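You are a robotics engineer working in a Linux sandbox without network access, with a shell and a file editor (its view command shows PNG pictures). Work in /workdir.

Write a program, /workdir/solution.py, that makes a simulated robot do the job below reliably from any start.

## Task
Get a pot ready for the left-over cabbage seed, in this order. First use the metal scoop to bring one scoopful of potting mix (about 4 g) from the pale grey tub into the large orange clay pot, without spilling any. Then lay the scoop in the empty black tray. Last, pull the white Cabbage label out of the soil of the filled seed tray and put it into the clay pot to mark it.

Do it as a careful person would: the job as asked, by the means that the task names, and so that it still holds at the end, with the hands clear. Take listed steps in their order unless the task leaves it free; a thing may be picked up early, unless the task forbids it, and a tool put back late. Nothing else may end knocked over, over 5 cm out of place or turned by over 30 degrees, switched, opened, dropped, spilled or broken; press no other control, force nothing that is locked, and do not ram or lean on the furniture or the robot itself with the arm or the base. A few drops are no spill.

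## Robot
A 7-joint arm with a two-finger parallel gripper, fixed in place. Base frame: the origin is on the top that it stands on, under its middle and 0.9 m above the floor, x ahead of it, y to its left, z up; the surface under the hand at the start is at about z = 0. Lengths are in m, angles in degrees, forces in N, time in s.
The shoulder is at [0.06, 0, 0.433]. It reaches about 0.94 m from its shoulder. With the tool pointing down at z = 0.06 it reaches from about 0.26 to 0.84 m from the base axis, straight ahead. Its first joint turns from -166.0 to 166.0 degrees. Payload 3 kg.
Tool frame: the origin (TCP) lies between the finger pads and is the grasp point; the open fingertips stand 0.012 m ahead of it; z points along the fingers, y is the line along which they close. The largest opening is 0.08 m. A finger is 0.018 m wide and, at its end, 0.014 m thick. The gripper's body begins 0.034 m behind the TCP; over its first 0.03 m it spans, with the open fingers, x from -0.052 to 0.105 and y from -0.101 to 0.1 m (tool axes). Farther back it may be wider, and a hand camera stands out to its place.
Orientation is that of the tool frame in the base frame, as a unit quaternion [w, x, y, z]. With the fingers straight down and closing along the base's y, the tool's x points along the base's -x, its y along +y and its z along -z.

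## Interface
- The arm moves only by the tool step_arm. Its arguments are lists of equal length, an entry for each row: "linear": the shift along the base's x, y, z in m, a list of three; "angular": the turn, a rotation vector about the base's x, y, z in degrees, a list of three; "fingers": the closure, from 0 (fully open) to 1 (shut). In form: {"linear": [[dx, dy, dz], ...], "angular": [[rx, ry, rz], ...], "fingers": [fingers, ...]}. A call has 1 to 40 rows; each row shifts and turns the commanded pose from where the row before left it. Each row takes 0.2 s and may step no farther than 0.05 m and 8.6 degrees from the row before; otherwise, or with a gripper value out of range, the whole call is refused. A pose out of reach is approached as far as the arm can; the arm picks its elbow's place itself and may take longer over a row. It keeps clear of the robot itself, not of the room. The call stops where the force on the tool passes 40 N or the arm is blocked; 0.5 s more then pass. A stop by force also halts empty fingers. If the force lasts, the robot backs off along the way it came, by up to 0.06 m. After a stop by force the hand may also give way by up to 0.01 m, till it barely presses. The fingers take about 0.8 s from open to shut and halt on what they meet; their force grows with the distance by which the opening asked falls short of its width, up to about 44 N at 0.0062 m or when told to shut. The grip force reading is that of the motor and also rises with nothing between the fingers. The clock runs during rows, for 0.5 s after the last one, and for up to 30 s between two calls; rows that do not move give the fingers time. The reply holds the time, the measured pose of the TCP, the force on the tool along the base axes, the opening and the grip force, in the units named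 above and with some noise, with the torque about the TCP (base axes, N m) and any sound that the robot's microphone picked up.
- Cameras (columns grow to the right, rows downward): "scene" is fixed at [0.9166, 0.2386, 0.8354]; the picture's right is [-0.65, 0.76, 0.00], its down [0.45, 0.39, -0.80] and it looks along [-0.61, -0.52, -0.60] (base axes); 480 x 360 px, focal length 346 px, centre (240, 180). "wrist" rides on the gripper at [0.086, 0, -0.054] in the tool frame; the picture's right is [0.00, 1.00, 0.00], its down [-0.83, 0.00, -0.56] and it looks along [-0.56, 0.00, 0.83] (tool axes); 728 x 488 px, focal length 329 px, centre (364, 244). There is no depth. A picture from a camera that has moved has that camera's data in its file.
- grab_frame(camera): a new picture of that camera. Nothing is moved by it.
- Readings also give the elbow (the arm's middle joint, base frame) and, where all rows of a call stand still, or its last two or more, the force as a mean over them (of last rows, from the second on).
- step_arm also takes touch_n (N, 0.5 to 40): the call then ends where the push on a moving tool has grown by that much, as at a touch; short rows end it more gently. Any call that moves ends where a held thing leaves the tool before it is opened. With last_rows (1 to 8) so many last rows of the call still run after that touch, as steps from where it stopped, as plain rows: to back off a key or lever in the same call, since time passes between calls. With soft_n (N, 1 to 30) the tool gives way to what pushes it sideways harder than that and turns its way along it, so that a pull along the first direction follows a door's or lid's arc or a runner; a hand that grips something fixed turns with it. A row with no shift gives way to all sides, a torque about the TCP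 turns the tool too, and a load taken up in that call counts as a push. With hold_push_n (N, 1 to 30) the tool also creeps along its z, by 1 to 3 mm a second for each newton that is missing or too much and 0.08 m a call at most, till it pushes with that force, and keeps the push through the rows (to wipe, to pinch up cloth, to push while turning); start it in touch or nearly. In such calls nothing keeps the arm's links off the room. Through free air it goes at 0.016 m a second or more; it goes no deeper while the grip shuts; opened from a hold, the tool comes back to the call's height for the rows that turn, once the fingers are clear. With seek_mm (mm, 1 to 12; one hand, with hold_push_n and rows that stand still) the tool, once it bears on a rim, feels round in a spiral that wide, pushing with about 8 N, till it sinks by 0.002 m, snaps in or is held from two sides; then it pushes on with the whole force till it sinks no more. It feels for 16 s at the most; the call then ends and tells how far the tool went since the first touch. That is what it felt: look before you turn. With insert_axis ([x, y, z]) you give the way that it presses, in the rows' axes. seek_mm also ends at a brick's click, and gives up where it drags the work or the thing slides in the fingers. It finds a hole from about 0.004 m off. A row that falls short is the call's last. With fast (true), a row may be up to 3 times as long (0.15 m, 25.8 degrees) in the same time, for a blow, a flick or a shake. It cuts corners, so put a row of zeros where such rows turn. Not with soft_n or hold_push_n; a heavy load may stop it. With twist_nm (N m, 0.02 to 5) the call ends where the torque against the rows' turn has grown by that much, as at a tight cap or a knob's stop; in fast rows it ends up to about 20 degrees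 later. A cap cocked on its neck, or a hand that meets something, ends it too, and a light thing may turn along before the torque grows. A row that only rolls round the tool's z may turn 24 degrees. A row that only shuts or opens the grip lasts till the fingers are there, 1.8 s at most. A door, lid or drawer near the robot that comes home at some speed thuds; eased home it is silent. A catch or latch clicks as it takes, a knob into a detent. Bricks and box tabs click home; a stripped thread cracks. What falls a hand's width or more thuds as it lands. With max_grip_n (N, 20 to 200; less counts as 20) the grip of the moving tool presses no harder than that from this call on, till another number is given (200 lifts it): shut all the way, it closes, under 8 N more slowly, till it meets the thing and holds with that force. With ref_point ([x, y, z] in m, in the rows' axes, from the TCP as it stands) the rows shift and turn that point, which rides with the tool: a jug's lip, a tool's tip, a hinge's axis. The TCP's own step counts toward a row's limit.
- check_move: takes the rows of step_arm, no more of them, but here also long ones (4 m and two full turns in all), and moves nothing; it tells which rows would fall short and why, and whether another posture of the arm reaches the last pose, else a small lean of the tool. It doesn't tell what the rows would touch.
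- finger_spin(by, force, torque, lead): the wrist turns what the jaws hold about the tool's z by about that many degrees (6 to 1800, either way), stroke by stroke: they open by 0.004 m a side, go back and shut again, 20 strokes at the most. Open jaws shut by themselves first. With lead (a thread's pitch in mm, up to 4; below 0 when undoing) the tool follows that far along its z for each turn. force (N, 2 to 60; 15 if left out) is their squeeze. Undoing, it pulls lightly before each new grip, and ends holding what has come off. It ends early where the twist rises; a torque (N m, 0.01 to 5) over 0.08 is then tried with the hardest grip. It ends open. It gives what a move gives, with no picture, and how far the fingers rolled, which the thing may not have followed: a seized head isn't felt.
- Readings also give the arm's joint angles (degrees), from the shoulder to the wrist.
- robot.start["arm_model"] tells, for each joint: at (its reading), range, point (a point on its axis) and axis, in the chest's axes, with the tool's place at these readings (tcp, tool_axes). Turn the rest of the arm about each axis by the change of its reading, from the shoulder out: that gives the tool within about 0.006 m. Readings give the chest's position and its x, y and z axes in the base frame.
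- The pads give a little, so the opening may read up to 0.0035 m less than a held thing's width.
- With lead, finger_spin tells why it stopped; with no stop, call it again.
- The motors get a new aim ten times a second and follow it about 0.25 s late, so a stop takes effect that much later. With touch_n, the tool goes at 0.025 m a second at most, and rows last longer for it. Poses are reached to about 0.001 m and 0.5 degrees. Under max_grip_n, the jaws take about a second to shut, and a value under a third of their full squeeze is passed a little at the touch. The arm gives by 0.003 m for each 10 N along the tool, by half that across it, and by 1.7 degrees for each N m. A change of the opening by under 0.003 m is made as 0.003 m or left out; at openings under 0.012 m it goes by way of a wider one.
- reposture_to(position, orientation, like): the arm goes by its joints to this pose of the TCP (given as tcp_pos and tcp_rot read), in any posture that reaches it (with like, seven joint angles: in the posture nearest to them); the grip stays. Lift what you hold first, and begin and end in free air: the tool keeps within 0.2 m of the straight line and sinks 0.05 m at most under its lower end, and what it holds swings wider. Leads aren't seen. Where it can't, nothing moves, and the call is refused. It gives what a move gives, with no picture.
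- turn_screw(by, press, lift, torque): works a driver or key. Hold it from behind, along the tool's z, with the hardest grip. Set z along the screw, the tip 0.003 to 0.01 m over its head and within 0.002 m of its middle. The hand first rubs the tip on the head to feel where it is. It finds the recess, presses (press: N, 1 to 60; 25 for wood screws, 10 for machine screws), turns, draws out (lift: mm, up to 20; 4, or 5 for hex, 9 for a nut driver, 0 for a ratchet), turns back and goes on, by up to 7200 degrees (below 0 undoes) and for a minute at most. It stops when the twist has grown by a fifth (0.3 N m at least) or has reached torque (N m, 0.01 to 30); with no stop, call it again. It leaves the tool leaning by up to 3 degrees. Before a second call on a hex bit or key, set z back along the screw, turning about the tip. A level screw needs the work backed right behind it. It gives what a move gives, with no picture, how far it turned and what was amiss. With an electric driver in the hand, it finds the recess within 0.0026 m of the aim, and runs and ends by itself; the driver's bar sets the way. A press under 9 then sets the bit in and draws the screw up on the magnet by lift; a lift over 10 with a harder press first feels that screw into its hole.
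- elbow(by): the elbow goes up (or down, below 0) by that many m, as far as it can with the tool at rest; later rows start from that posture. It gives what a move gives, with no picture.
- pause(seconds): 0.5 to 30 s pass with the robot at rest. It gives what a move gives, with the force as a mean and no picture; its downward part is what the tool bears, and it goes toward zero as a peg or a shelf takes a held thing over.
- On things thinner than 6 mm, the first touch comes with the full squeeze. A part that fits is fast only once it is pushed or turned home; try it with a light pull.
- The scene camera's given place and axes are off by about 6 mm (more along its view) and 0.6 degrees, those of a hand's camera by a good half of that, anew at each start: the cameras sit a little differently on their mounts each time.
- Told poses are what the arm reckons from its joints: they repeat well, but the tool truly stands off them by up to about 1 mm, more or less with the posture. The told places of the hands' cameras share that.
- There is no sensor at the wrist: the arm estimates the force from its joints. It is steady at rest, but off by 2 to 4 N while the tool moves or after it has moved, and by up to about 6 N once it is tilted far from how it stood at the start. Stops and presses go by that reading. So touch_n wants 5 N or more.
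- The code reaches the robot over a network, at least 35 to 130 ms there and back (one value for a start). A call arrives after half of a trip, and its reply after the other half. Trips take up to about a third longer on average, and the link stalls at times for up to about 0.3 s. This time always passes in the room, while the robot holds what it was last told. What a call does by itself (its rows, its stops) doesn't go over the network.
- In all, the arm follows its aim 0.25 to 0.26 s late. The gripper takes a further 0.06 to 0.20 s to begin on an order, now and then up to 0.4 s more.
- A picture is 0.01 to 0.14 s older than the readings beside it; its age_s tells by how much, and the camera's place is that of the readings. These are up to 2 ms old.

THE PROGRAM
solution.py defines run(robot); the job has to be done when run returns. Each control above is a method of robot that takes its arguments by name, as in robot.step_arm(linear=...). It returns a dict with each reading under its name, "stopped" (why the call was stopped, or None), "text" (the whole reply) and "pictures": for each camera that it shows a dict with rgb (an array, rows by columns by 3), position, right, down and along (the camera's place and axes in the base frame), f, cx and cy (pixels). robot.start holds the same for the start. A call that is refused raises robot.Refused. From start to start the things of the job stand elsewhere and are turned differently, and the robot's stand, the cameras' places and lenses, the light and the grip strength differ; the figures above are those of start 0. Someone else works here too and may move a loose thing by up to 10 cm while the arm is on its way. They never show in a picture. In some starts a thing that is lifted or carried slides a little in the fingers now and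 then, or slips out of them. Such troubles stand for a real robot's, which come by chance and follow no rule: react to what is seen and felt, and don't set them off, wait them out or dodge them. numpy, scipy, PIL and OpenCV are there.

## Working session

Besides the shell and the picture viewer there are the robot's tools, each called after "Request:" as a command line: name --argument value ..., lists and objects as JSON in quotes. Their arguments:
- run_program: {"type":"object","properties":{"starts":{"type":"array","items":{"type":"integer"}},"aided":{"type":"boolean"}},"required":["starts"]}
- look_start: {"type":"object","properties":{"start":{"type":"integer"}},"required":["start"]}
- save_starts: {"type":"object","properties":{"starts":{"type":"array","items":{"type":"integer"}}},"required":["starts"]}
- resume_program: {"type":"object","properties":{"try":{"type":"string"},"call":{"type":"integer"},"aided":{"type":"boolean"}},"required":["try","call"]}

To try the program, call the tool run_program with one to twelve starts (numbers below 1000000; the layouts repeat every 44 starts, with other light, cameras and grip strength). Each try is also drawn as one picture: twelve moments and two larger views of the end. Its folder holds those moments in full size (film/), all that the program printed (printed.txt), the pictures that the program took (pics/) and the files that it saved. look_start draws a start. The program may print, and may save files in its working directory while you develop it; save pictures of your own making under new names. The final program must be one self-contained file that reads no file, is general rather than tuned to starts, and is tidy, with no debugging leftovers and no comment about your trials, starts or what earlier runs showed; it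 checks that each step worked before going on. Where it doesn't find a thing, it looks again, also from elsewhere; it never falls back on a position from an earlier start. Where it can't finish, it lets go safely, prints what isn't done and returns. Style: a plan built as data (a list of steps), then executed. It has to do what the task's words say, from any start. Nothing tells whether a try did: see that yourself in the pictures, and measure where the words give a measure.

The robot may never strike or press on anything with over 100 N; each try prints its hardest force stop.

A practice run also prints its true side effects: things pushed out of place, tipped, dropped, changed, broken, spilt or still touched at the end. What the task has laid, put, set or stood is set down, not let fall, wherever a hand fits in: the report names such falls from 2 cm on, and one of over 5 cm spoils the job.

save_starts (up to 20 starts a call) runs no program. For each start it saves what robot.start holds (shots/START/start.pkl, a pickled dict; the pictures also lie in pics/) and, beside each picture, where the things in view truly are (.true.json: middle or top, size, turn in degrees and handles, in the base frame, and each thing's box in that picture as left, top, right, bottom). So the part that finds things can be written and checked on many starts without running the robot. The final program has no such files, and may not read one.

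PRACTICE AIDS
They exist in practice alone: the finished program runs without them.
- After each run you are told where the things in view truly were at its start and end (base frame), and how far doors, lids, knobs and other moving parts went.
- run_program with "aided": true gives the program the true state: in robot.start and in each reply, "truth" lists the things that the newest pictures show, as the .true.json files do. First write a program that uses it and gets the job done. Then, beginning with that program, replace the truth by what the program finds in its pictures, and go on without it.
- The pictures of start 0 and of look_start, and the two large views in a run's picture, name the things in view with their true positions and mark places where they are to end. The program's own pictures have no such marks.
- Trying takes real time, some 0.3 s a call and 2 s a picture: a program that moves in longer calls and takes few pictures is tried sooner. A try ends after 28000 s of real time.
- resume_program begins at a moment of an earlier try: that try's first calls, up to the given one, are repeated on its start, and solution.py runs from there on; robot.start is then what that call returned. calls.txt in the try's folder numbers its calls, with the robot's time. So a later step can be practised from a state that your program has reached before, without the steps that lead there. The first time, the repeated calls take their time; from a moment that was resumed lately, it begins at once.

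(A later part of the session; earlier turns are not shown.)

```bash
cd /workdir && grep -v '^   t\|^PIC' runs/019_start8/log.txt | cut -c1-150
```

```text
## survey  t 0.0 lip 0.0300
 found tub [0.3948 -0.2683 0.0000 y0.0 p-0.0 r0.0] e0.54 t0.99 s1.83
 found green pot [0.2003 -0.8032 0.0000 y0.0 p-0.0 r0.0] e0.56 t0.93 s1.00
 found pot [0.3786 -0.6767 0.0000 y0.0 p-0.0 r0.0] e0.60 t0.98 s1.00
 found scoop [0.2217 0.0456 0.0246 y-49.8 p0.2 r-8.3] e0.64 t0.97 s2.46
 found seed tray [0.6996 -0.2879 0.0000 y98.7 p-0.0 r0.0] e0.94 t0.79 s3.30
 found tray [0.0886 -0.4507 0.0000 y90.0 p-0.0 r0.0] e0.92 t0.91 s1.78
## bring_scoop_into_reach  t 21.0 lip 0.0300
 found scoop [0.2214 0.0469 0.0246 y-49.8 p0.2 r-9.5] e0.68 t0.98 s1.00
## fetch_scoop  t 37.3 lip 0.0300
## draw_scoop  t 37.3 lip 0.0300
 fitted scoop [0.2233 0.0444 0.0246 y-50.0 p0.2 r-10.8] e0.76 t0.96 s1.00 moved 3.2
 found scoop [0.3449 0.1084 0.0246 y-45.5 p0.2 r14.0] e0.79 t0.87 s1.00
## take_scoop  t 57.0 lip 0.0300
 fitted scoop [0.3448 0.1082 0.0246 y-45.4 p0.2 r13.6] e0.86 t0.97 s0.65 moved 0.2
## fill_scoop  t 73.5 lip 0.0300
 hand [0.3428 0.1102 0.1359 y-45.9 p-2.1 r15.6] e0.84 t0.98 s0.65 grip [-0.047  -0.0002  0.0002] dip 34.3
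 hand [0.4224 -0.2042 0.1699 y-114.1 p-9.8 r0.2] e0.91 t0.98 s0.65 grip [-0.047  -0.0003  0.0003] dip 34.1
 fitted tub [0.3947 -0.2676 0.0000 y0.0 p-0.0 r0.0] e0.68 t0.96 s0.46 moved 0.8
## weigh  t 94.1 lip 0.0300
 hand [0.4329 -0.1786 0.1945 y-114.1 p-27.9 r-0.3] e0.85 t0.98 s0.66 grip [-0.0469 -0.0005  0.0001] dip 33.7
 load 3.25 g lip 0.49 pitch -27.9
 hand [0.4327 -0.1798 0.1941 y-114.0 p-30.1 r-0.5] e0.86 t0.98 s0.66 grip [-0.0469 -0.0006  0.0001] dip 33.7
 load 3.26 g lip 0.49 pitch -30.1
 hand [0.4320 -0.1815 0.1948 y-113.9 p-32.4 r0.3] e0.82 t0.98 s0.65 grip [-0.047  -0.0005  0.0006] dip 34.0
 load 3.30 g lip 0.49 pitch -32.4
 hand [0.4314 -0.1824 0.1945 y-114.2 p-33.8 r-0.3] e0.88 t0.98 s0.66 grip [-0.047  -0.0006  0.0002] dip 33.7
 load 3.28 g lip 0.49 pitch -33.8
 hand [0.4302 -0.1843 0.1950 y-114.2 p-35.5 r-0.4] e0.82 t0.98 s0.66 grip [-0.0468 -0.0006  0.0001] dip 33.7
 load 3.25 g lip 0.49 pitch -35.5
 hand [0.4301 -0.1854 0.1956 y-113.8 p-37.5 r-0.5] e0.83 t0.98 s0.66 grip [-0.0469 -0.0002  0.0001] dip 33.7
 load 3.65 g lip 0.27 pitch -37.5
 hand [0.4295 -0.1866 0.1949 y-114.4 p-39.4 r-0.1] e0.77 t0.98 s0.66 grip [-0.047  -0.0008  0.0001] dip 33.6
 load 3.69 g lip 0.27 pitch -39.4
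 hand [0.4293 -0.1876 0.1952 y-114.0 p-41.7 r-0.6] e0.75 t0.98 s0.67 grip [-0.047  -0.0005  0.0004] dip 33.7
 load 3.75 g lip 0.27 pitch -41.7
## pour_into_pot  t 113.1 lip 0.0300
## tip_out ('pot',) t 113.1 lip 0.0300
 hand [0.3838 -0.6058 0.1986 y-95.1 p-10.1 r0.8] e0.86 t0.98 s0.66 grip [-0.047  -0.0003  0.0005] dip 33.7
 fitted pot [0.3835 -0.6774 0.0000 y0.0 p-0.0 r0.0] e0.51 t0.94 s0.43 moved 4.9
## lay_scoop  t 136.2 lip 0.0300
 hand [0.3934 -0.5581 0.1891 y-94.5 p-8.1 r0.3] e0.86 t0.98 s0.66 grip [-0.047   0.0001  0.0001] dip 33.6
 hand [0.0934 -0.4296 0.1596 y104.7 p-1.2 r-11.3] e0.89 t0.98 s0.61 grip [-0.0475 -0.0002  0.002 ] dip 34.8
 fitted tray [0.0895 -0.4526 0.0000 y89.9 p-0.0 r0.0] e0.92 t0.76 s0.29 moved 2.1
 found scoop [0.0946 -0.4322 0.0306 y104.7 p0.1 r-10.3] e1.01 t0.97 s0.68
## pull_label  t 153.9 lip 0.0300
 found seed tray [0.6976 -0.2877 0.0000 y99.6 p-0.0 r0.0] e0.68 t0.84 s1.00
 found label [0.7845 -0.5151 0.1420 y-71.5 p-0.0 r0.0] e0.96 t0.99 s2.00
 found label [0.7849 -0.5140 0.1420 y103.3 p-0.0 r0.0] e1.02 t0.99 s3.00
 fitted label [0.7850 -0.5150 0.1411 y103.2 p-2.0 r0.1] e1.09 t0.99 s3.00 moved 1.3
 fitted label [0.7845 -0.5130 0.1411 y103.2 p-2.0 r0.1] e0.51 t0.94 s1.00 moved 2.0
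## put_label_in_pot  t 197.6 lip 0.0300
 fitted pot [0.3829 -0.6745 0.0000 y0.0 p-0.0 r0.0] e0.46 t0.97 s0.72 moved 2.9
 label shows True
## move_clear  t 212.1 lip 0.0300
!! Done.
```

View /workdir/runs/019_start8/film.png

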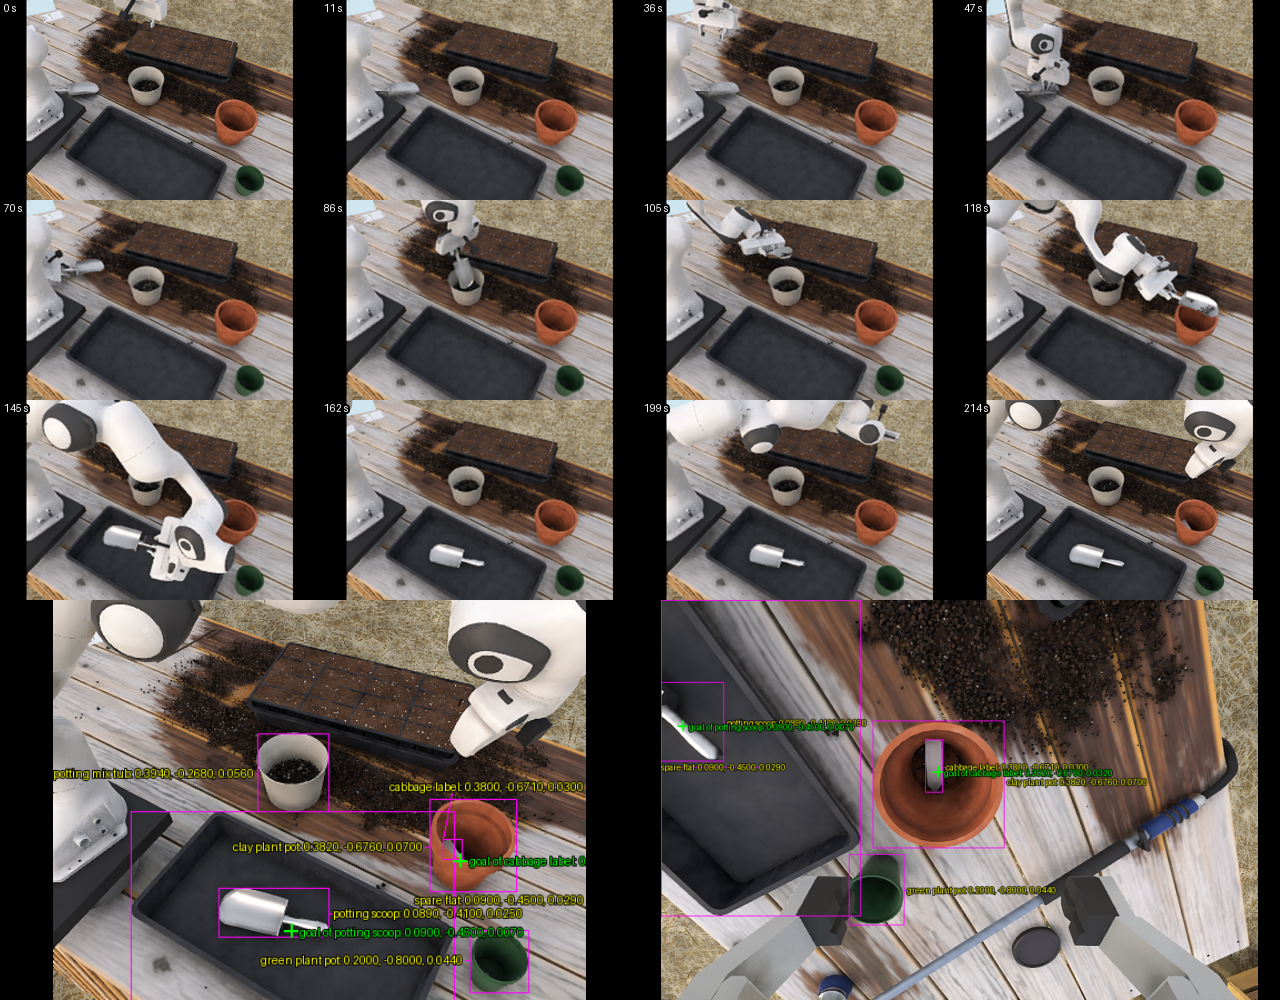

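```bash
cd /workdir && wc -l src/* dev/trace.py && cat build.sh && cat src/10_geom.py src/15_things.py src/20_arm.py
```

```text
   80 src/10_geom.py
   40 src/15_things.py
  141 src/20_arm.py
  228 src/30_motion.py
   87 src/40_views.py
  250 src/50_find.py
  187 src/60_moves.py
  355 src/70_job.py
   43 dev/trace.py
 1411 total
#!/bin/bash
cd /workdir; cat src/[1-7]*.py > solution.py; for f in "$@"; do cat dev/$f.py >> solution.py; done
from collections import Counter
from contextlib import suppress
from dataclasses import dataclass, field, replace
from itertools import product

import cv2
import numpy as np
from scipy.spatial.transform import Rotation


# ---------------------------------------------------------------- poses (4 x 4 matrices)

def shift(x=0.0, y=0.0, z=0.0):
    pose = np.eye(4)
    pose[:3, 3] = x, y, z
    return pose


def turn(axis, degrees):
    i, j = {'x': (1, 2), 'y': (2, 0), 'z': (0, 1)}[axis]
    c, s = np.cos(np.radians(degrees)), np.sin(np.radians(degrees))
    pose = np.eye(4)
    pose[[i, i, j, j], [i, j, i, j]] = c, -s, s, c
    return pose


def placed(point, yaw=0.0, pitch=0.0, roll=0.0):
    """A pose at a point; a positive pitch dips its x axis."""
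    return shift(*point) @ turn('z', yaw) @ turn('y', pitch) @ turn('x', roll)


def nudges(amounts):
    """Poses from rows of a shift and a rotation vector in degrees."""
    poses = np.tile(np.eye(4), np.shape(amounts)[:-1] + (1, 1))
    poses[..., :3, 3] = amounts[..., :3]
    poses[..., :3, :3] = Rotation.from_rotvec(amounts[..., 3:], degrees=True).as_matrix()
    return poses


def inverse(pose):
    return np.linalg.inv(pose)


def carry(pose, points):
    return np.asarray(points) @ np.swapaxes(pose[..., :3, :3], -1, -2) + pose[..., None, :3, 3]


def difference(start, end):
    """Shift and rotation vector (radians) from one pose, or stack of poses, to another."""
    spin = end[..., :3, :3] @ np.swapaxes(start[..., :3, :3], -1, -2)
    return end[..., :3, 3] - start[..., :3, 3], Rotation.from_matrix(spin).as_rotvec()


def between(start, end, step=0.03, angle=7.0):
    """Evenly spaced poses after start, up to and with end; works on stacks too."""
    start, end = np.broadcast_arrays(start, end)
    line, spin = difference(start, end)
    count = int(np.ceil(max(np.linalg.norm(line, axis=-1).max() / step,
                            np.degrees(np.linalg.norm(spin, axis=-1).max()) / angle, 1e-3)))
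    poses = []
    for part in np.arange(1, count + 1) / count:
        pose = start.copy()
        pose[..., :3, 3] += line * part
        pose[..., :3, :3] = Rotation.from_rotvec(spin * part).as_matrix() @ start[..., :3, :3]
        poses.append(pose)
    return poses


def heading(vector):
    return float(np.degrees(np.arctan2(vector[1], vector[0])))


def unit(degrees):
    return np.array([np.cos(np.radians(degrees)), np.sin(np.radians(degrees)), 0.0])


def wrap(degrees):
    return (degrees + 180.0) % 360.0 - 180.0


# ---------------------------------------------------------------- the things of the job (m)

VESSELS = {'tub': dict(rim=0.077, foot=0.055, height=0.112, wall=0.003),
           'pot': dict(rim=0.0765, foot=0.048, height=0.14, wall=0.01),
           'green pot': dict(rim=0.042, foot=0.03, height=0.089, wall=0.003)}
TRAY_HALF = np.array([0.27, 0.1375, 0.0])
TRAY_FLOOR, TRAY_HEIGHT, SEED_TRAY_HEIGHT = 0.006, 0.057, 0.082

GRAIN_WIDTH, GRAIN_GRAMS = 0.0055, 0.115

# The scoop's frame lies where the handle joins the bowl: x to the lip, z out of the bowl.
SCOOP_REST = shift(z=0.0246) @ turn('x', -11)
SCOOP_LIP = np.array([0.13, 0.0, -0.0175])
BOWL = np.array([  # x, half width, height of the rim, height of the keel
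    (0.0, 0.0353, 0.0083, -0.023), (0.03, 0.0368, 0.0089, -0.0235), (0.06, 0.0377, 0.0096, -0.0235),
    (0.08, 0.0375, 0.0081, -0.0235), (0.095, 0.0365, 0.0046, -0.0235), (0.108, 0.0337, -0.0006, -0.023),
    (0.119, 0.0267, -0.007, -0.0215), (0.127, 0.0169, -0.0121, -0.019), (0.13, 0.004, -0.017, -0.0175)])
HANDLE = np.array([  # x, height of the axis, radius
    (-0.003, -0.002, 0.0079), (-0.0216, -0.001, 0.0076), (-0.0324, -0.0005, 0.0089), (-0.043, 0.0, 0.0101),
    (-0.053, 0.0005, 0.0108), (-0.068, 0.0015, 0.0111), (-0.078, 0.002, 0.0106)])


def bowl_point(x, across):
    """Points of the bowl's skin; across runs from -1 at the right rim to 1 at the left."""
    width, rim, keel = (np.interp(x, BOWL[:, 0], BOWL[:, i]) for i in (1, 2, 3))
    sweep = 2 * np.arctan2(rim - keel, width)
    radius = width / np.sin(sweep)
    return np.stack(np.broadcast_arrays(x, radius * np.sin(sweep * across),
                                        keel + radius * (1 - np.cos(sweep * across))), axis=-1)


SCOOP_BALLS = np.array([(*bowl_point(x, across), 0.0) for x in (0, 0.03, 0.06, 0.09, 0.115, 0.128)
                        for across in (-1, -0.5, 0, 0.5, 1)] + [(x, 0, z, r) for x, z, r in HANDLE])
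SCOOP_MIDDLE = shift(0.02)

# The label's frame lies in the middle of its top edge: x out of its face, z along it and up.
LABEL_TOP = 0.142
LABEL_BALLS = np.array([(0, y, z, 0.001) for y in (-0.012, 0.012) for z in np.linspace(0, -0.1, 6)])


# ---------------------------------------------------------------- the arm's shape and kinematics

SHOULDER = np.array([0.06, 0.0, 0.433])
LINKS = [shift(*SHOULDER), turn('x', -90), turn('x', 90) @ shift(z=0.316), shift(0.0825) @ turn('x', 90),
         shift(-0.0825) @ turn('x', -90) @ shift(z=0.384), turn('x', 90), shift(0.088) @ turn('x', 90)]
FLANGE_TO_TOOL = shift(z=0.207) @ turn('z', 135)
JOINT_SIGN = np.array([1, 1, 1, -1, 1, -1, 1])
JOINT_ZERO = np.array([0, 0, 0, 0, 0, 180, 45])
JOINT_LOW = np.array([-164, -99, -164, 27, -164, -33, -209])
JOINT_HIGH = np.array([164, 99, 164, 174, 164, 179, 119])
DOWN = turn('y', 180)
HAND_CAMERA = shift(0.0862, 0, -0.0542) @ turn('y', -34.2) @ turn('z', 90)

# Balls (x, y, z, radius) that cover the links, by the index of the link's frame; 7 is the tool.
ARM_BALLS = {
    3: [(0, 0, -0.04, 0.06), (0, 0, 0.05, 0.06), (-0.08, 0.095, 0, 0.06)],
    4: [(0, 0.03, 0, 0.052), (0, 0.082, 0, 0.05), (0, 0, -0.22, 0.058), (0, 0.052, -0.17, 0.045),
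        (0, 0.085, -0.11, 0.035), (0, 0.09, -0.06, 0.038)],
    5: [(0, 0, 0.009, 0.052), (0.088, 0.035, 0, 0.048), (0.088, -0.015, 0, 0.048)],
    6: [(0, 0, 0.07, 0.046), (0.025, 0.045, 0.082, 0.025), (0.045, 0.025, 0.082, 0.025),
        (0.042, 0.06, 0.085, 0.02), (0.06, 0.042, 0.085, 0.02)],
    7: [(0, y, z, r) for y in (-0.078, -0.047, -0.016, 0.016, 0.047, 0.078)
        for z, r in ((-0.056, 0.024), (-0.08, 0.028))]
       + [(0.092, 0, -0.063, 0.023), (0.06, 0, -0.085, 0.012), (-0.038, 0, -0.066, 0.02),
          (-0.038, 0, -0.088, 0.02)],
}


def frames(joints):
    """Frames of the seven links and the tool for a stack of postures (degrees)."""
    angle = np.radians(joints * JOINT_SIGN + JOINT_ZERO)
    spin = np.tile(np.eye(4), angle.shape + (1, 1))
    spin[..., 0, 0] = spin[..., 1, 1] = np.cos(angle)
    spin[..., 1, 0] = np.sin(angle)
    spin[..., 0, 1] = -np.sin(angle)
    chain = [LINKS[0] @ spin[:, 0]]
    for i in range(1, 7):
        chain.append(chain[-1] @ LINKS[i] @ spin[:, i])
    return np.stack(chain + [chain[-1] @ FLANGE_TO_TOOL], axis=1)


def follow(joints, goals, rounds):
    """Postures that reach the goals by least joint motion, as the arm does, and their misses (m)."""
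    for left in range(rounds, -1, -1):
        chain = frames(joints)
        error = np.concatenate(difference(chain[:, 7], goals), axis=1)
        if not left:
            return joints, np.linalg.norm(error * [1, 1, 1, 0.2, 0.2, 0.2], axis=1)
        axes = chain[:, :7, :3, 2] * JOINT_SIGN[:, None]
        rates = np.concatenate([np.cross(axes, chain[:, 7:, :3, 3] - chain[:, :7, :3, 3]), axes], axis=2)
        square = np.swapaxes(rates, 1, 2) @ rates + 2e-5 * np.eye(6)
        step = np.degrees(rates @ np.linalg.solve(square, error[..., None]))[..., 0]
        step /= np.maximum(1, np.abs(step).max(axis=1, keepdims=True) / 25)
        joints = np.clip(joints + step, JOINT_LOW, JOINT_HIGH)


def postures(goals, tries, near):
    """Several postures for each goal, one of them sought from near: the goals' indices and the postures."""
    index = np.repeat(np.arange(len(goals)), tries)
    rng = np.random.default_rng(0)
    seeds = rng.uniform([-50, -20, -70, 50, -120, -20, -200], [50, 80, 70, 160, 120, 130, 110], (len(index), 7))
    seeds[:, 0] += np.degrees(np.arctan2(goals[index, 1, 3], goals[index, 0, 3] - SHOULDER[0]))
    seeds[::tries] = near
    joints, miss = follow(np.clip(seeds, JOINT_LOW, JOINT_HIGH), goals[index], 22)
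    return index[miss < 5e-4], joints[miss < 5e-4]


def joint_room(joints):
    return np.minimum(joints - JOINT_LOW, JOINT_HIGH - joints).min(axis=1)


def finger_balls(opening):
    y = opening / 2
    return [(0, side * (y + out), z, r) for side in (-1, 1)
            for out, z, r in ((0.007, 0.003, 0.009), (0.012, -0.02, 0.012))]


# ---------------------------------------------------------------- room for the arm

def box_gap(points, pose, half):
    over = np.abs((points - pose[:3, 3]) @ pose[:3, :3]) - half
    return np.linalg.norm(np.maximum(over, 0), axis=-1) + np.minimum(over.max(axis=-1), 0)


def rod_gap(points, start, end, radius):
    along = np.asarray(end) - start
    part = np.clip(((points - start) * along).sum(-1) / (along * along).sum(-1), 0, 1)
    return np.linalg.norm(points - start - part[..., None] * along, axis=-1) - radius


def vessel_gap(points, pose, shape):
    flat = np.stack([np.linalg.norm(points[..., :2] - pose[:2, 3], axis=-1), points[..., 2]], axis=-1)
    wall = shape['wall'] / 2
    return rod_gap(flat, np.array([shape['foot'] - wall, 0]),
                   [shape['rim'] - wall, shape['height'] - wall], wall)


def stand_gap(points):
    return np.minimum.reduce([
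        box_gap(points, shift(-0.022, 0.045, 0.085), [0.173, 0.172, 0.016]),
        rod_gap(points, np.array([0, 0, 0.0]), [0, 0, 0.02], 0.13),
        rod_gap(points, np.array([-0.16, 0.165, 0.1]), [-0.16, 0.165, 1.4], 0.04),
        rod_gap(points, np.array([0.06, 0, 0.1]), [0.06, 0, 0.16], 0.078),
        rod_gap(points, np.array([0.06, 0, 0.16]), SHOULDER, 0.066)])


def things_gap(points, scene):
    """Distance from points to the stand and the things whose places are known."""
    gaps = [stand_gap(points)]
    gaps += [vessel_gap(points, scene[name], shape) for name, shape in VESSELS.items() if name in scene]
    if 'seed tray' in scene:
        gaps.append(box_gap(points, scene['seed tray'], TRAY_HALF + [0, 0, SEED_TRAY_HEIGHT]))
    if 'tray' in scene:
        outside = box_gap(points, scene['tray'], TRAY_HALF + [0, 0, TRAY_HEIGHT])
        hollow = box_gap(points, scene['tray'], TRAY_HALF + [-0.025, -0.025, 9])
        gaps.append(np.maximum(outside, -hollow))
    return np.minimum.reduce(gaps)


def room_gap(points, scene):
    return np.minimum(points[..., 2], things_gap(points, scene))


def clearance(joints, scene, extra=()):
    """Least distance from the arm, and from extra balls in the tool frame, to anything else."""
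    chain = frames(joints)
    least = np.full(len(joints), np.inf)
    for link, balls in ARM_BALLS.items():
        balls = np.array(list(balls) + list(extra if link == 7 else ()))
        points = carry(chain[:, link], balls[:, :3])
        gap = room_gap(points, scene)
        if link >= 5:
            across = chain[:, 1, None, :3, 2] * 0.07
            gap = np.minimum.reduce([gap, rod_gap(points, SHOULDER - across, SHOULDER + across, 0.065),
                                     rod_gap(points, SHOULDER, chain[:, 2, None, :3, 3], 0.065)])
        if link == 7:
            gap = np.minimum(gap, rod_gap(points, chain[:, 3, None, :3, 3], chain[:, 4, None, :3, 3], 0.045))
        least = np.minimum(least, (gap - balls[:, 3]).min(axis=1))
    return least
```

```bash
cd /workdir && cat src/30_motion.py src/40_views.py
```

```text
# ---------------------------------------------------------------- planning and moving

class Setback(Exception):
    """A step went wrong in a way that another attempt may mend."""


class Unreachable(Setback):
    """The arm cannot make a move."""


class Slipped(Setback):
    """What the hand held has left it."""


def dense(keys, step=0.04, angle=8.0):
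    return [pose for start, end in zip(keys, keys[1:]) for pose in between(start, end, step, angle)]


def rows_along(path):
    """How many rows at full stride it takes to follow path[:][i]."""
    steps = [difference(start, end) for start, end in zip(path, path[1:])]
    return sum(np.maximum(np.linalg.norm(line, axis=-1) / 0.04, np.linalg.norm(spin, axis=-1) / 0.14)
               for line, spin in steps)


def rehearse(joints, index, path, scene, balls, gap):
    """Follow path[:][index] from each posture: costs (inf where it fails) and end postures."""
    cost, joints = np.zeros(len(joints)), joints.copy()
    for goals in path:
        live = np.flatnonzero(np.isfinite(cost))
        if not len(live):
            break
        after, miss = follow(joints[live], goals[index[live]], 3)
        free, room = clearance(after, scene, balls), joint_room(after)
        stride = np.abs(after - joints[live]).max(axis=1)
        twist = (after[:, 2] / 150) ** 2 + (after[:, 4] / 200) ** 2 + np.exp(-np.abs(after[:, 1]) / 6) / 3
        strain = np.exp(-np.clip(free, 0, 1) / 0.012) + np.exp(-room / 8) + (stride / 30) ** 2 + twist
        fine = (miss < 1e-3) & (free > gap) & (room > 2.5) & (stride < 24)
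        cost[live] += np.where(fine, strain / len(path), np.inf)
        joints[live] = after
    return cost, joints


def cheapest(cost, count):
    return np.argsort(cost)[:min(count, np.isfinite(cost).sum())]


@dataclass
class Moves:
    """Alternative moves: number i goes through keys[:][i]. Balls are what rides with the tool."""
    keys: list
    prices: np.ndarray = 0.0
    balls: list = ()
    gap: float = 0.003

    def __post_init__(self):
        self.keys = np.array(self.keys)
        self.prices = np.broadcast_to(self.prices, self.keys.shape[1])

    def __getitem__(self, i):
        return list(self.keys[:, i])

    def cost_from(self, joints, index, scene, lenience=0.0):
        path = dense([self.keys[0], *self.keys])
        cost, after = rehearse(joints, index, path, scene, self.balls, max(self.gap - lenience, 0.001))
        return cost + self.prices[index], after

    def options(self, scene, near, tries):
        """Postures at the first key from which the move can be made: number, posture, cost, end posture."""
        tool = np.array(ARM_BALLS[7] + list(self.balls))
        free = (room_gap(carry(self.keys, tool[:, :3]), scene) - tool[:, 3]).min(axis=(0, 2))
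        fit = np.flatnonzero(free > self.gap)
        if not len(fit):
            return fit, np.zeros((0, 7)), np.zeros(0), np.zeros((0, 7))
        index, joints = postures(self.keys[0, fit], max(3, tries // len(fit)), near)
        cost, after = self.cost_from(joints, fit[index], scene)
        best = cheapest(cost, len(cost))
        return fit[index[best]], joints[best], cost[best], after[best]

    def possible(self, scene, near, tries):
        """The numbers of the moves that can be made, cheapest first, and their costs."""
        index, _, cost, _ = self.options(scene, near, tries)
        first = np.sort(np.unique(index, return_index=True)[1])
        return index[first], cost[first]

    def onward(self, joints, scene):
        """Costs, by posture and move, of going straight to the move and making it."""
        source, index = np.divmod(np.arange(len(joints) * len(self.prices)), len(self.prices))
        link = [frames(joints)[source, 7], self.keys[0, index]]
        cost, there = rehearse(joints[source], np.arange(len(index)), dense(link), scene, self.balls, self.gap)
        live = np.isfinite(cost)
        cost[live] += self.cost_from(there[live], index[live], scene)[0]
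        return (cost + rows_along(link) / 150).reshape(len(joints), -1)


def ranked(cost, after, then, scene, count):
    """The cheapest of some plans, with the cost of going on from their end postures."""
    best = cheapest(cost, count)
    if then is None or not len(best):
        return best
    return best[cheapest(cost[best] + then.onward(after[best], scene).min(axis=1), count)]


def steered(start, goals, detours):
    """Tool poses that lead the arm from a posture toward each goal posture, by way of a detour."""
    middles = np.clip((start + goals) / 2 + detours, JOINT_LOW + 10, JOINT_HIGH - 10)
    joints, way = np.tile(start, (len(goals), 1)), []
    for target in (middles, goals):
        for left in range(int(np.abs(target - joints).max() / 10) + 2, 0, -1):
            way.append(frames(joints + (target - joints) / left)[:, 7])
            joints = follow(joints, way[-1], 2)[0]
    return way


class Arm:
    """The robot's controls, in terms of poses."""

    def __init__(self, robot):
        self.robot = robot
        self.reading = robot.start
        self.aim = self.pose
        self.fingers = 1.0 - round(min(self.opening, 0.08) / 0.08, 2)
        self.held = []
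        self.chance = np.random.default_rng(1)

    @property
    def pose(self):
        pose = shift(*self.reading['tcp_pos'])
        pose[:3, :3] = Rotation.from_quat(np.roll(self.reading['tcp_rot'], -1)).as_matrix()
        return pose

    @property
    def joints(self):
        return np.array(self.reading['joint angles'], float)

    @property
    def opening(self):
        return self.reading['gripper_width']

    def note(self, reading):
        self.reading = reading
        stopped = reading['stopped'] or ''
        if stopped or 'is now the measured' in reading['text']:
            self.aim = self.pose
        if self.held and ('left the tool' in stopped or self.opening < 0.0003):
            self.held = []
            raise Slipped('it slipped out of the fingers')
        return stopped

    def rows(self, path):
        line, spin = difference(np.array([self.aim] + path[:-1]), np.array(path))
        return dict(linear=line.tolist(), angular=np.degrees(spin).tolist(), fingers=[self.fingers] * len(path))

    def move(self, keys, step=0.04, angle=8.0, **limits):
        """Go through the poses in straight lines. With touch_n, tells whether something was met."""
        path = dense([self.aim, *keys], step, angle)
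        for first in range(0, len(path), 40):
            part = path[first:first + 40]
            rows, self.aim = self.rows(part), part[-1]
            stopped = self.note(self.robot.step_arm(**rows, **limits))
            if stopped and 'touch_n' in limits:
                return True
            if stopped:
                raise Setback(f'the arm stopped: {stopped}')
        if np.linalg.norm(self.pose[:3, 3] - path[-1][:3, 3]) > 0.012:
            raise Setback('the arm fell short of its aim')
        return False

    def open(self, width):
        self.held = []
        self.set_fingers(1.0 - width / 0.08)

    def set_fingers(self, closure):
        self.fingers = closure
        self.note(self.robot.step_arm(**self.rows([self.aim])))

    def wait(self, seconds):
        self.note(self.robot.pause(seconds=seconds))

    def glide(self, moves, scene):
        """Go gently, in a straight line, to the first pose of the cheapest move. Gives its number."""
        for number in cheapest(moves.onward(self.joints[None], scene)[0], 4):
            if self.within_reach(moves[number]):
                self.move(moves[number][:1], 0.025, 5)
                return number
        raise Unreachable('there is no straight way there')

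    def approach(self, moves, scene, then=None, tries=900):
        """Choose a move that leaves one of then possible, and travel to its first pose. Gives its number."""
        index, goals, cost, after = moves.options(scene, self.joints, tries)
        cost = cost + np.linalg.norm(goals - self.joints, axis=1) / 800
        best = ranked(cost, after, then, scene, 80)
        if not len(best):
            raise Unreachable('it is out of reach')
        index, goals = index[best], goals[best]
        for sway in (0, 25, 40, 40, 55, 55):
            some = np.arange(len(goals)) if not sway else np.arange(160) % min(len(goals), 40)
            way = steered(self.joints, goals[some], self.chance.normal(0, sway, (len(some), 7)))
            balls = finger_balls(self.opening) + self.held
            gap = min(0.02, clearance(self.joints[None], scene, balls)[0] - 0.002)
            cost, there = rehearse(np.tile(self.joints, (len(some), 1)), np.arange(len(some)), way, scene, balls, gap)
            own, after = moves.cost_from(there, index[some], scene)
            cost = cost + own + rows_along([self.aim] + way) / (80 if self.held else 150)
            for best in ranked(cost, after, then, scene, 16)[:4]:
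                travel, number = self.thinned([poses[best] for poses in way]), index[some[best]]
                if self.within_reach(travel + moves[number][1:]):
                    self.move(travel)
                    if self.within_reach(moves[number]) and np.isfinite(
                            moves.cost_from(self.joints[None], np.array([number]), scene, 0.003)[0][0]):
                        return number
                    break
        raise Unreachable('no way there was found for the arm')

    def thinned(self, way):
        """The way without the poses that lie less than a row beyond the one before."""
        kept = [self.aim]
        for pose, ahead in zip(way, way[1:]):
            if rows_along([kept[-1], ahead]) > 1:
                kept.append(pose)
        return kept[1:] + way[-1:]

    def within_reach(self, keys):
        try:
            return 'would fall short' not in self.robot.check_move(**self.rows(dense([self.aim, *keys], 1, 90)[:40]))
        except self.robot.Refused:
            return True


# ---------------------------------------------------------------- pictures

def corners(low, high):
    return np.array(list(product(*zip(low, high))))


def white_of(picture):
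    """The colour of the whitest things in a picture, which always shows the white fingers."""
    pixels = picture['rgb'].reshape(-1, 3)
    least = pixels.min(axis=1)
    return np.median(pixels[least >= np.percentile(least, 94)], axis=0)


def edge_field(lab, blur):
    """Edges as complex numbers at twice the angle of their normal, measured against their surroundings."""
    smooth = cv2.GaussianBlur(lab, (0, 0), blur)
    edges = (((cv2.Sobel(smooth, -1, 1, 0) + 1j * cv2.Sobel(smooth, -1, 0, 1)) * (blur / 8)) ** 2).sum(axis=-1)
    strength = np.abs(edges).astype(np.float32)
    return edges / (0.4 * strength + cv2.GaussianBlur(strength, (0, 0), 2.5 * blur) + 0.4)


def planes(numbers):
    return np.stack([numbers.real, numbers.imag], axis=-1).astype(np.float32)


class View:
    """A picture of the hand's camera; mount is the correction to the camera's told pose."""

    def __init__(self, picture, white, mount):
        self.rgb = np.ascontiguousarray(picture['rgb'])
        self.told = shift(*picture['position'])
        axes = np.column_stack([picture[axis] for axis in ('right', 'down', 'along')])
        self.told[:3, :3] = Rotation.from_matrix(axes).as_matrix()
        self.mount, self.focal = mount, picture['f']
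        self.centre = np.array([picture['cx'], picture['cy']]) - 0.5
        self.tool = self.told @ inverse(HAND_CAMERA)
        self.lab = cv2.cvtColor(np.minimum(self.rgb / white * 0.9, 1).astype(np.float32), cv2.COLOR_RGB2Lab)
        self.clear = np.pad(np.ones(np.array(self.rgb.shape[:2]) - 6, np.float32), 3)
        self.fields = {}

    def hide_robot(self, opening):
        for side in (-1, 1):
            near = side * (opening / 2 - 0.001)
            self.hide(carry(self.tool, np.vstack([corners((-0.01, near, -0.01), (0.01, near + side * 0.017, 0.014)),
                                                  corners((-0.012, near, -0.034), (0.012, near + side * 0.03, -0.02))])))
        self.hide(corners((-0.195, -0.125, 0.07), (0.15, 0.215, 0.1)))
        return self

    @property
    def camera(self):
        return self.told @ self.mount

    def project(self, points):
        """Pixels of points, as complex numbers: column + row * 1j."""
        local = (points - self.camera[:3, 3]) @ self.camera[:3, :3]
        depth = np.maximum(local[..., 2], 0.01)
        return (local[..., 0] + 1j * local[..., 1]) * (self.focal / depth) + complex(*self.centre)

    def outline(self, points):
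        """Mask of the convex outline of some points."""
        mask = np.zeros(self.clear.shape, np.uint8)
        pixels = self.project(points[(points - self.camera[:3, 3]) @ self.camera[:3, 2] > 0.01])
        if len(pixels) > 2:
            hull = cv2.convexHull(np.column_stack([pixels.real, pixels.imag]).round().astype(np.int32))
            cv2.fillConvexPoly(mask, hull, 1)
        return mask

    def hide(self, points):
        self.clear *= 1 - cv2.dilate(self.outline(points), np.ones((7, 7), np.uint8))

    def sample(self, image, pixels):
        """Values of an image at pixels; zero outside it."""
        flat = pixels.reshape(-1, pixels.shape[-1]).astype(np.complex64)
        values = cv2.remap(image, flat.real.copy(), flat.imag.copy(), cv2.INTER_LINEAR)
        return values.reshape(pixels.shape + image.shape[2:])

    def edges(self, blur):
        if blur not in self.fields:
            self.fields[blur] = planes(edge_field(self.lab, blur))
        return self.fields[blur]

    def tinted(self, tint):
        if tint not in self.fields:
            self.fields[tint] = tint(*cv2.split(cv2.GaussianBlur(self.lab, (0, 0), 1.5))).astype(np.float32)
        return self.fields[tint]
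```

```bash
cd /workdir && cat src/50_find.py
```

```text
# ---------------------------------------------------------------- finding things by their outlines and colours

def ramp(values, zero, one):
    return np.clip((values - zero) / (one - zero), 0, 1)


def anything(light, red, yellow):
    return np.ones_like(light)


def orange(light, red, yellow):
    return ramp(red, 9, 17) * ramp(yellow, 6, 14)


def green(light, red, yellow):
    return ramp(red, -2, -8)


def pale(light, red, yellow):
    return ramp(light, 35, 52) * ramp(np.hypot(red, yellow - 2), 14, 8)


def silver(light, red, yellow):
    return ramp(light, 25, 45) * ramp(np.hypot(red - 1, yellow + 2), 13, 7)


def black(light, red, yellow):
    return ramp(light, 52, 42) * ramp(light, 6, 12) * ramp(red + yellow, 7, 2)


def brown(light, red, yellow):
    return ramp(light, 52, 44) * ramp(light, 12, 19) * ramp(red + yellow, 6, 12)


def wire(points, radius=0.0):
    """Edges along a line of points, as rows: place, direction and the offset of the outline from the line."""
    points = np.array(points, float)
    steps = np.diff(points, axis=0)
    radius = np.broadcast_to(radius, len(points))
    return np.column_stack([points[:-1] + steps / 2, steps / np.linalg.norm(steps, axis=1, keepdims=True),
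                            (radius[:-1] + radius[1:]) / 2])


def ring(radius, height, count=48):
    return np.array([unit(angle) * radius + [0, 0, height] for angle in np.linspace(0, 360, count + 1)])


def rectangle(half_length, half_width, height, spacing=0.015, rounding=0.015):
    sides = []
    for quarter, (out, along) in enumerate(2 * [(half_length, half_width), (half_width, half_length)]):
        ends = [(out, side * (along - rounding), height) for side in (-1, 1)]
        sides.append(wire(carry(turn('z', 90 * quarter), np.linspace(*ends, int(2 * along / spacing)))))
    return np.vstack(sides)


@dataclass
class Look:
    """How a thing shows: its edges, points of its skin with their tint, and how it may lie on the bench."""
    edges: np.ndarray
    skin: np.ndarray
    tint: object
    freedom: tuple
    yaws: tuple = (0,)
    rest: np.ndarray = field(default_factory=shift)


def vessel_look(shape, tint):
    rim, height = shape['rim'], shape['height']
    edges = np.vstack([wire(ring(rim, height - 0.001)), wire(ring(rim - shape['wall'], height, 24))])
    return Look(edges, ring(rim - shape['wall'] / 2 - 0.002, height - 0.002, 24), tint,
                (0.004, 0.004, 0, 0, 0, 0))


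def tray_look(half_length, half_width, height, floor, tint):
    skin = np.array(list(product(np.linspace(-1, 1, 12) * (half_length - 0.03),
                                 np.linspace(-1, 1, 6) * (half_width - 0.03), [floor])))
    return Look(rectangle(half_length, half_width, height), skin, tint,
                (0.004, 0.004, 0, 0, 0, 1), np.arange(0, 180, 1.5))


def scoop_look():
    along = np.r_[np.linspace(0, 0.108, 14), 0.114, 0.119, 0.123, 0.127, 0.129, 0.13]
    x = np.linspace(-0.012, -0.076, 13)
    axis, radius = np.column_stack([x, 0 * x, np.interp(-x, -HANDLE[:, 0], HANDLE[:, 1])]), np.interp(-x, -HANDLE[:, 0], HANDLE[:, 2])
    butt = [(-0.078 - 0.006 * np.cos(angle), 0.0106 * np.sin(angle), 0.002) for angle in np.linspace(-1.2, 1.2, 4)]
    edges = [wire(bowl_point(along, -1)), wire(bowl_point(along, 1)), wire(axis, radius), wire(axis, -radius), wire(butt),
             wire(np.linspace(bowl_point(0, -1), bowl_point(0, 1), 13))]
    skin = np.vstack([bowl_point(np.linspace(0.015, 0.1, 5)[:, None], np.linspace(-0.8, 0.8, 4)).reshape(-1, 3), axis[::2]])
    return Look(np.vstack(edges), skin, silver,
                (0.004, 0.004, 0, 10, 0, 3), np.arange(0, 360, 4), shift(z=SCOOP_REST[2, 3]))


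def label_look():
    lines = [((0, -0.009, 0), (0, 0.009, 0))] + [((0, y, -0.004), (0, y, -0.054)) for y in (-0.012, 0.012)]
    skin = np.array(list(product([0], (-0.007, 0, 0.007), np.linspace(-0.006, -0.052, 6))))
    return Look(np.vstack([wire(np.linspace(*line, 11)) for line in lines]), skin, pale,
                (0.003, 0.003, 0, 0, 0, 15), np.arange(0, 180, 15), shift(z=LABEL_TOP))


LOOKS = {'tub': vessel_look(VESSELS['tub'], pale), 'pot': vessel_look(VESSELS['pot'], orange),
         'green pot': vessel_look(VESSELS['green pot'], green), 'scoop': scoop_look(), 'label': label_look(),
         'tray': tray_look(*TRAY_HALF[:2], TRAY_HEIGHT, 0.03, black),
         'seed tray': tray_look(0.262, 0.1305, SEED_TRAY_HEIGHT, SEED_TRAY_HEIGHT, brown)}


def agreement(look, poses, views, blur):
    """For each pose: how well edges and tint agree with the views, and how many whole views that rests on."""
    places = carry(poses, look.edges[:, :3])
    ahead = places + look.edges[:, 3:6] @ np.swapaxes(poses[:, :3, :3], 1, 2) * 0.001
    edge, seen, tint, shown = np.zeros((4, len(poses)))
    for view in views:
        pixels = view.project(places)
        normal = (view.project(ahead) - pixels) * 1j
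        normal /= np.abs(normal) + 1e-9
        depth = np.maximum((places - view.camera[:3, 3]) @ view.camera[:3, 2], 0.01)
        pixels = pixels + normal * look.edges[:, 6] * view.focal / depth
        clear = view.sample(view.clear, pixels)
        edge += (clear * (view.sample(view.edges(blur), pixels) * planes(normal ** 2)).sum(axis=-1)).mean(axis=1)
        seen += clear.mean(axis=1)
        pixels = view.project(carry(poses, look.skin))
        clear = view.sample(view.clear, pixels)
        tint += (clear * view.sample(view.tinted(look.tint), pixels)).mean(axis=1)
        shown += clear.mean(axis=1)
    return edge / (seen + 0.08), tint / (shown + 0.02), seen


@dataclass
class Fit:
    pose: np.ndarray
    edge: float
    tint: float
    seen: float

    def holds(self, seen):
        return self.edge > 0.42 and self.tint > 0.55 and self.seen > seen


def fitted(look, pose, views, freedom=None, frame=None, blurs=(2, 2, 2, 1, 1, 1, 1, 1), count=160):
    """The pose near a given one that agrees best with the views; it is free to shift and turn in a frame."""
    if frame is None:
        frame = placed(pose[:3, 3], heading(pose[:3, 0]))
    rng = np.random.default_rng(0)
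    middle, spread = np.zeros(6), np.diag(np.array(freedom or look.freedom, float))
    for blur in blurs:
        amounts = middle + rng.normal(size=(count, len(spread))) @ spread
        amounts[0] = middle
        edge, tint, _ = agreement(look, frame @ nudges(amounts) @ inverse(frame) @ pose, views, blur)
        best = amounts[np.argsort(-edge - tint)[:count // 10]]
        spread = np.vstack([(best - middle) * np.sqrt(0.6 / len(best)), spread * 0.35])
        middle = best.mean(axis=0)
    pose = frame @ nudges(middle) @ inverse(frame) @ pose
    return Fit(pose, *(value[0] for value in agreement(look, pose[None], views, blurs[-1])))


def candidates(look, views, area, reach, count, cell=0.004):
    """The likeliest poses within reach (x, y) of an area's middle, by correlation with plan views."""
    places = carry(look.rest, np.vstack([look.edges[:, :3], look.skin]))
    normals = look.edges[:, 3:6] @ look.rest[:3, :3].T @ [1j, -1, 0]
    spots = places @ [1, 1j, 0] + np.pad(normals * look.edges[:, 6], (0, len(look.skin)))
    heights = np.round(places[:, 2] / 0.008) * 0.008
    pad, half = int(np.abs(spots).max() / cell) + 1, (np.array(reach) / cell).astype(int)
    x, y = np.meshgrid(*(np.arange(-size, size + 1) * cell for size in half + pad))

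    def plan(height):
        total = np.zeros(x.shape + (4,), np.float32)
        for view in views:
            pixels = view.project(carry(area, np.dstack([x, y, 0 * x + height])))
            edges = cv2.GaussianBlur(planes(edge_field(view.sample(view.lab, pixels), 0.7)), (0, 0), 0.7)
            clear = cv2.erode(view.sample(view.clear, pixels), None)
            total += np.dstack([edges, view.sample(view.tinted(look.tint), pixels), 0 * x + 1]) * clear[..., None]
        return cv2.split(total / (total[..., 3:] + 0.3))

    plans = {height: plan(height) for height in np.unique(heights)}
    best, best_yaw = np.full((2, *x[pad:-pad, pad:-pad].shape), -np.inf)
    for yaw in look.yaws:
        spin = np.exp(1j * np.radians(yaw))
        score = np.zeros(best.shape, np.float32)
        for i, (spot, height) in enumerate(zip(np.round(spots * spin / cell) + pad * (1 + 1j), heights)):
            window = tuple(slice(int(first), int(first) + size) for first, size in zip((spot.imag, spot.real), best.shape))
            if i < len(normals):
                weight = (normals[i] * spin) ** 2 / len(normals)
                score += plans[height][0][window] * float(weight.real) + plans[height][1][window] * float(weight.imag)
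            else:
                score += plans[height][2][window] * (0.6 / len(look.skin))
        best_yaw[score > best] = yaw
        best = np.maximum(best, score)
    peaks = np.argwhere(best == cv2.dilate(best, np.ones((7, 7))))
    return [area @ placed((*(peak[::-1] - half) * cell, 0), best_yaw[tuple(peak)]) @ look.rest
            for peak in peaks[np.argsort(-best[tuple(peaks.T)])[:count]]]


def found(look, views, area, reach):
    return max((fitted(look, pose, views) for pose in candidates(look, views, area, reach, 5)),
               key=lambda fit: fit.edge + fit.tint)


def camera_mount(view):
    """The correction to the camera's told pose, from where the open fingers show in a picture."""
    lines = np.array([  # edges of one finger in the tool frame (mm)
        [(8.8, 49, -6.2), (8.8, 49, 6.5)], [(8, 48.1, -6.5), (-8, 48.3, -6.5)], [(-8.8, 40.8, -6.4), (-8.8, 47.8, -6.4)],
        [(5, 42, 11.1), (5, 54, 11.1)], [(8.8, 53.9, -6.2), (8.8, 53.5, 6.5)], [(8.8, 55.4, -7.1), (10.5, 65, -23.7)],
        [(8.8, 48, -7.3), (10.5, 57.2, -23.8)], [(-8.8, 48.3, -6.5), (-10.5, 56.5, -21.2)]]) / 1000
    edges = np.vstack([wire(np.linspace(*line * [1, side, 1], 9)) for line in lines for side in (-1, 1)])
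    look = Look(edges, edges[:1, :3], anything, (0.003, 0.003, 0.005, 0, 0, 0.2))
    fit = fitted(look, view.tool, [view], frame=view.told, blurs=(8, 8, 4, 4, 4, 2, 2, 2, 1, 1, 1, 1), count=400)
    return inverse(view.told) @ view.tool @ inverse(fit.pose) @ view.told if fit.edge > 0.4 else np.eye(4)


def scoop_in_hand(view, grip):
    """The held scoop's pose, which may have slid or swung away from a known grip."""
    look, pose = replace(LOOKS['scoop'], tint=anything), view.tool @ inverse(grip)
    frame = shift(*view.tool[:3, 3] - pose[:3, 3]) @ pose
    best = None
    for swing in (0, 6, -6, 12, 18, 26):
        fit = fitted(look, frame @ turn('y', swing) @ inverse(frame) @ pose, [view], (0.003, 0.0007, 0.0015, 4, 2.5, 0.7),
                     frame, blurs=(4, 4, 4, 2, 2, 2, 1, 1, 1), count=240)
        best = fit if best is None or fit.edge > best.edge else best
        if best.edge > 0.68:
            break
    return best


def load_of(view, scoop):
    """Grams of mix that show in the bowl, and the share of them that lies at the lip."""
    x = np.arange(0, 0.124, 0.0007)
    floor = carry(scoop, bowl_point(x[:, None], np.linspace(-0.7, 0.7, 80)) + [0, 0, GRAIN_WIDTH / 2])
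    pixels = view.project(floor)
    light = view.sample(view.lab[..., 0], pixels)
    plate = view.project(carry(scoop, [(0.001, 0, BOWL[0, 2])]))[0]
    shown = (pixels.imag > 1) & (pixels.imag < plate.imag - 3)
    bare = np.percentile(light[shown], 80)
    grain = np.median(np.r_[light[shown & (light < 0.42 * bare)], [0.22 * bare] * 100])
    dark = shown * ramp((light - grain) / (bare - grain), 0.4, 0.2)
    sight = floor - view.camera[:3, 3]
    area = np.abs((np.cross(*np.gradient(floor, axis=(0, 1))) * sight).sum(axis=-1)) / np.linalg.norm(sight, axis=-1)
    grains = (dark * area).sum(axis=1) / (np.pi / 4 * GRAIN_WIDTH ** 2)
    return grains.sum() * GRAIN_GRAMS, grains[x > 0.108].sum() / (grains.sum() + 1)


def label_shows_in(view, pot):
    """Whether something long and pale lies inside the pot."""
    shape = VESSELS['pot']
    inside = view.outline(carry(pot, ring(shape['rim'] - shape['wall'] - 0.004, shape['height']))) * view.clear
    light, red, yellow = cv2.split(view.lab)
    mask = (inside > 0) & (np.hypot(red, yellow) < 0.45 * light) & (light > 22)
    outlines = cv2.findContours(mask.astype(np.uint8), cv2.RETR_EXTERNAL, cv2.CHAIN_APPROX_SIMPLE)[0]
    longest = max((max(cv2.minAreaRect(outline)[1]) for outline in outlines), default=0)
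    return longest / view.focal * np.linalg.norm(view.camera[:3, 3] - pot[:3, 3]) > 0.03
```

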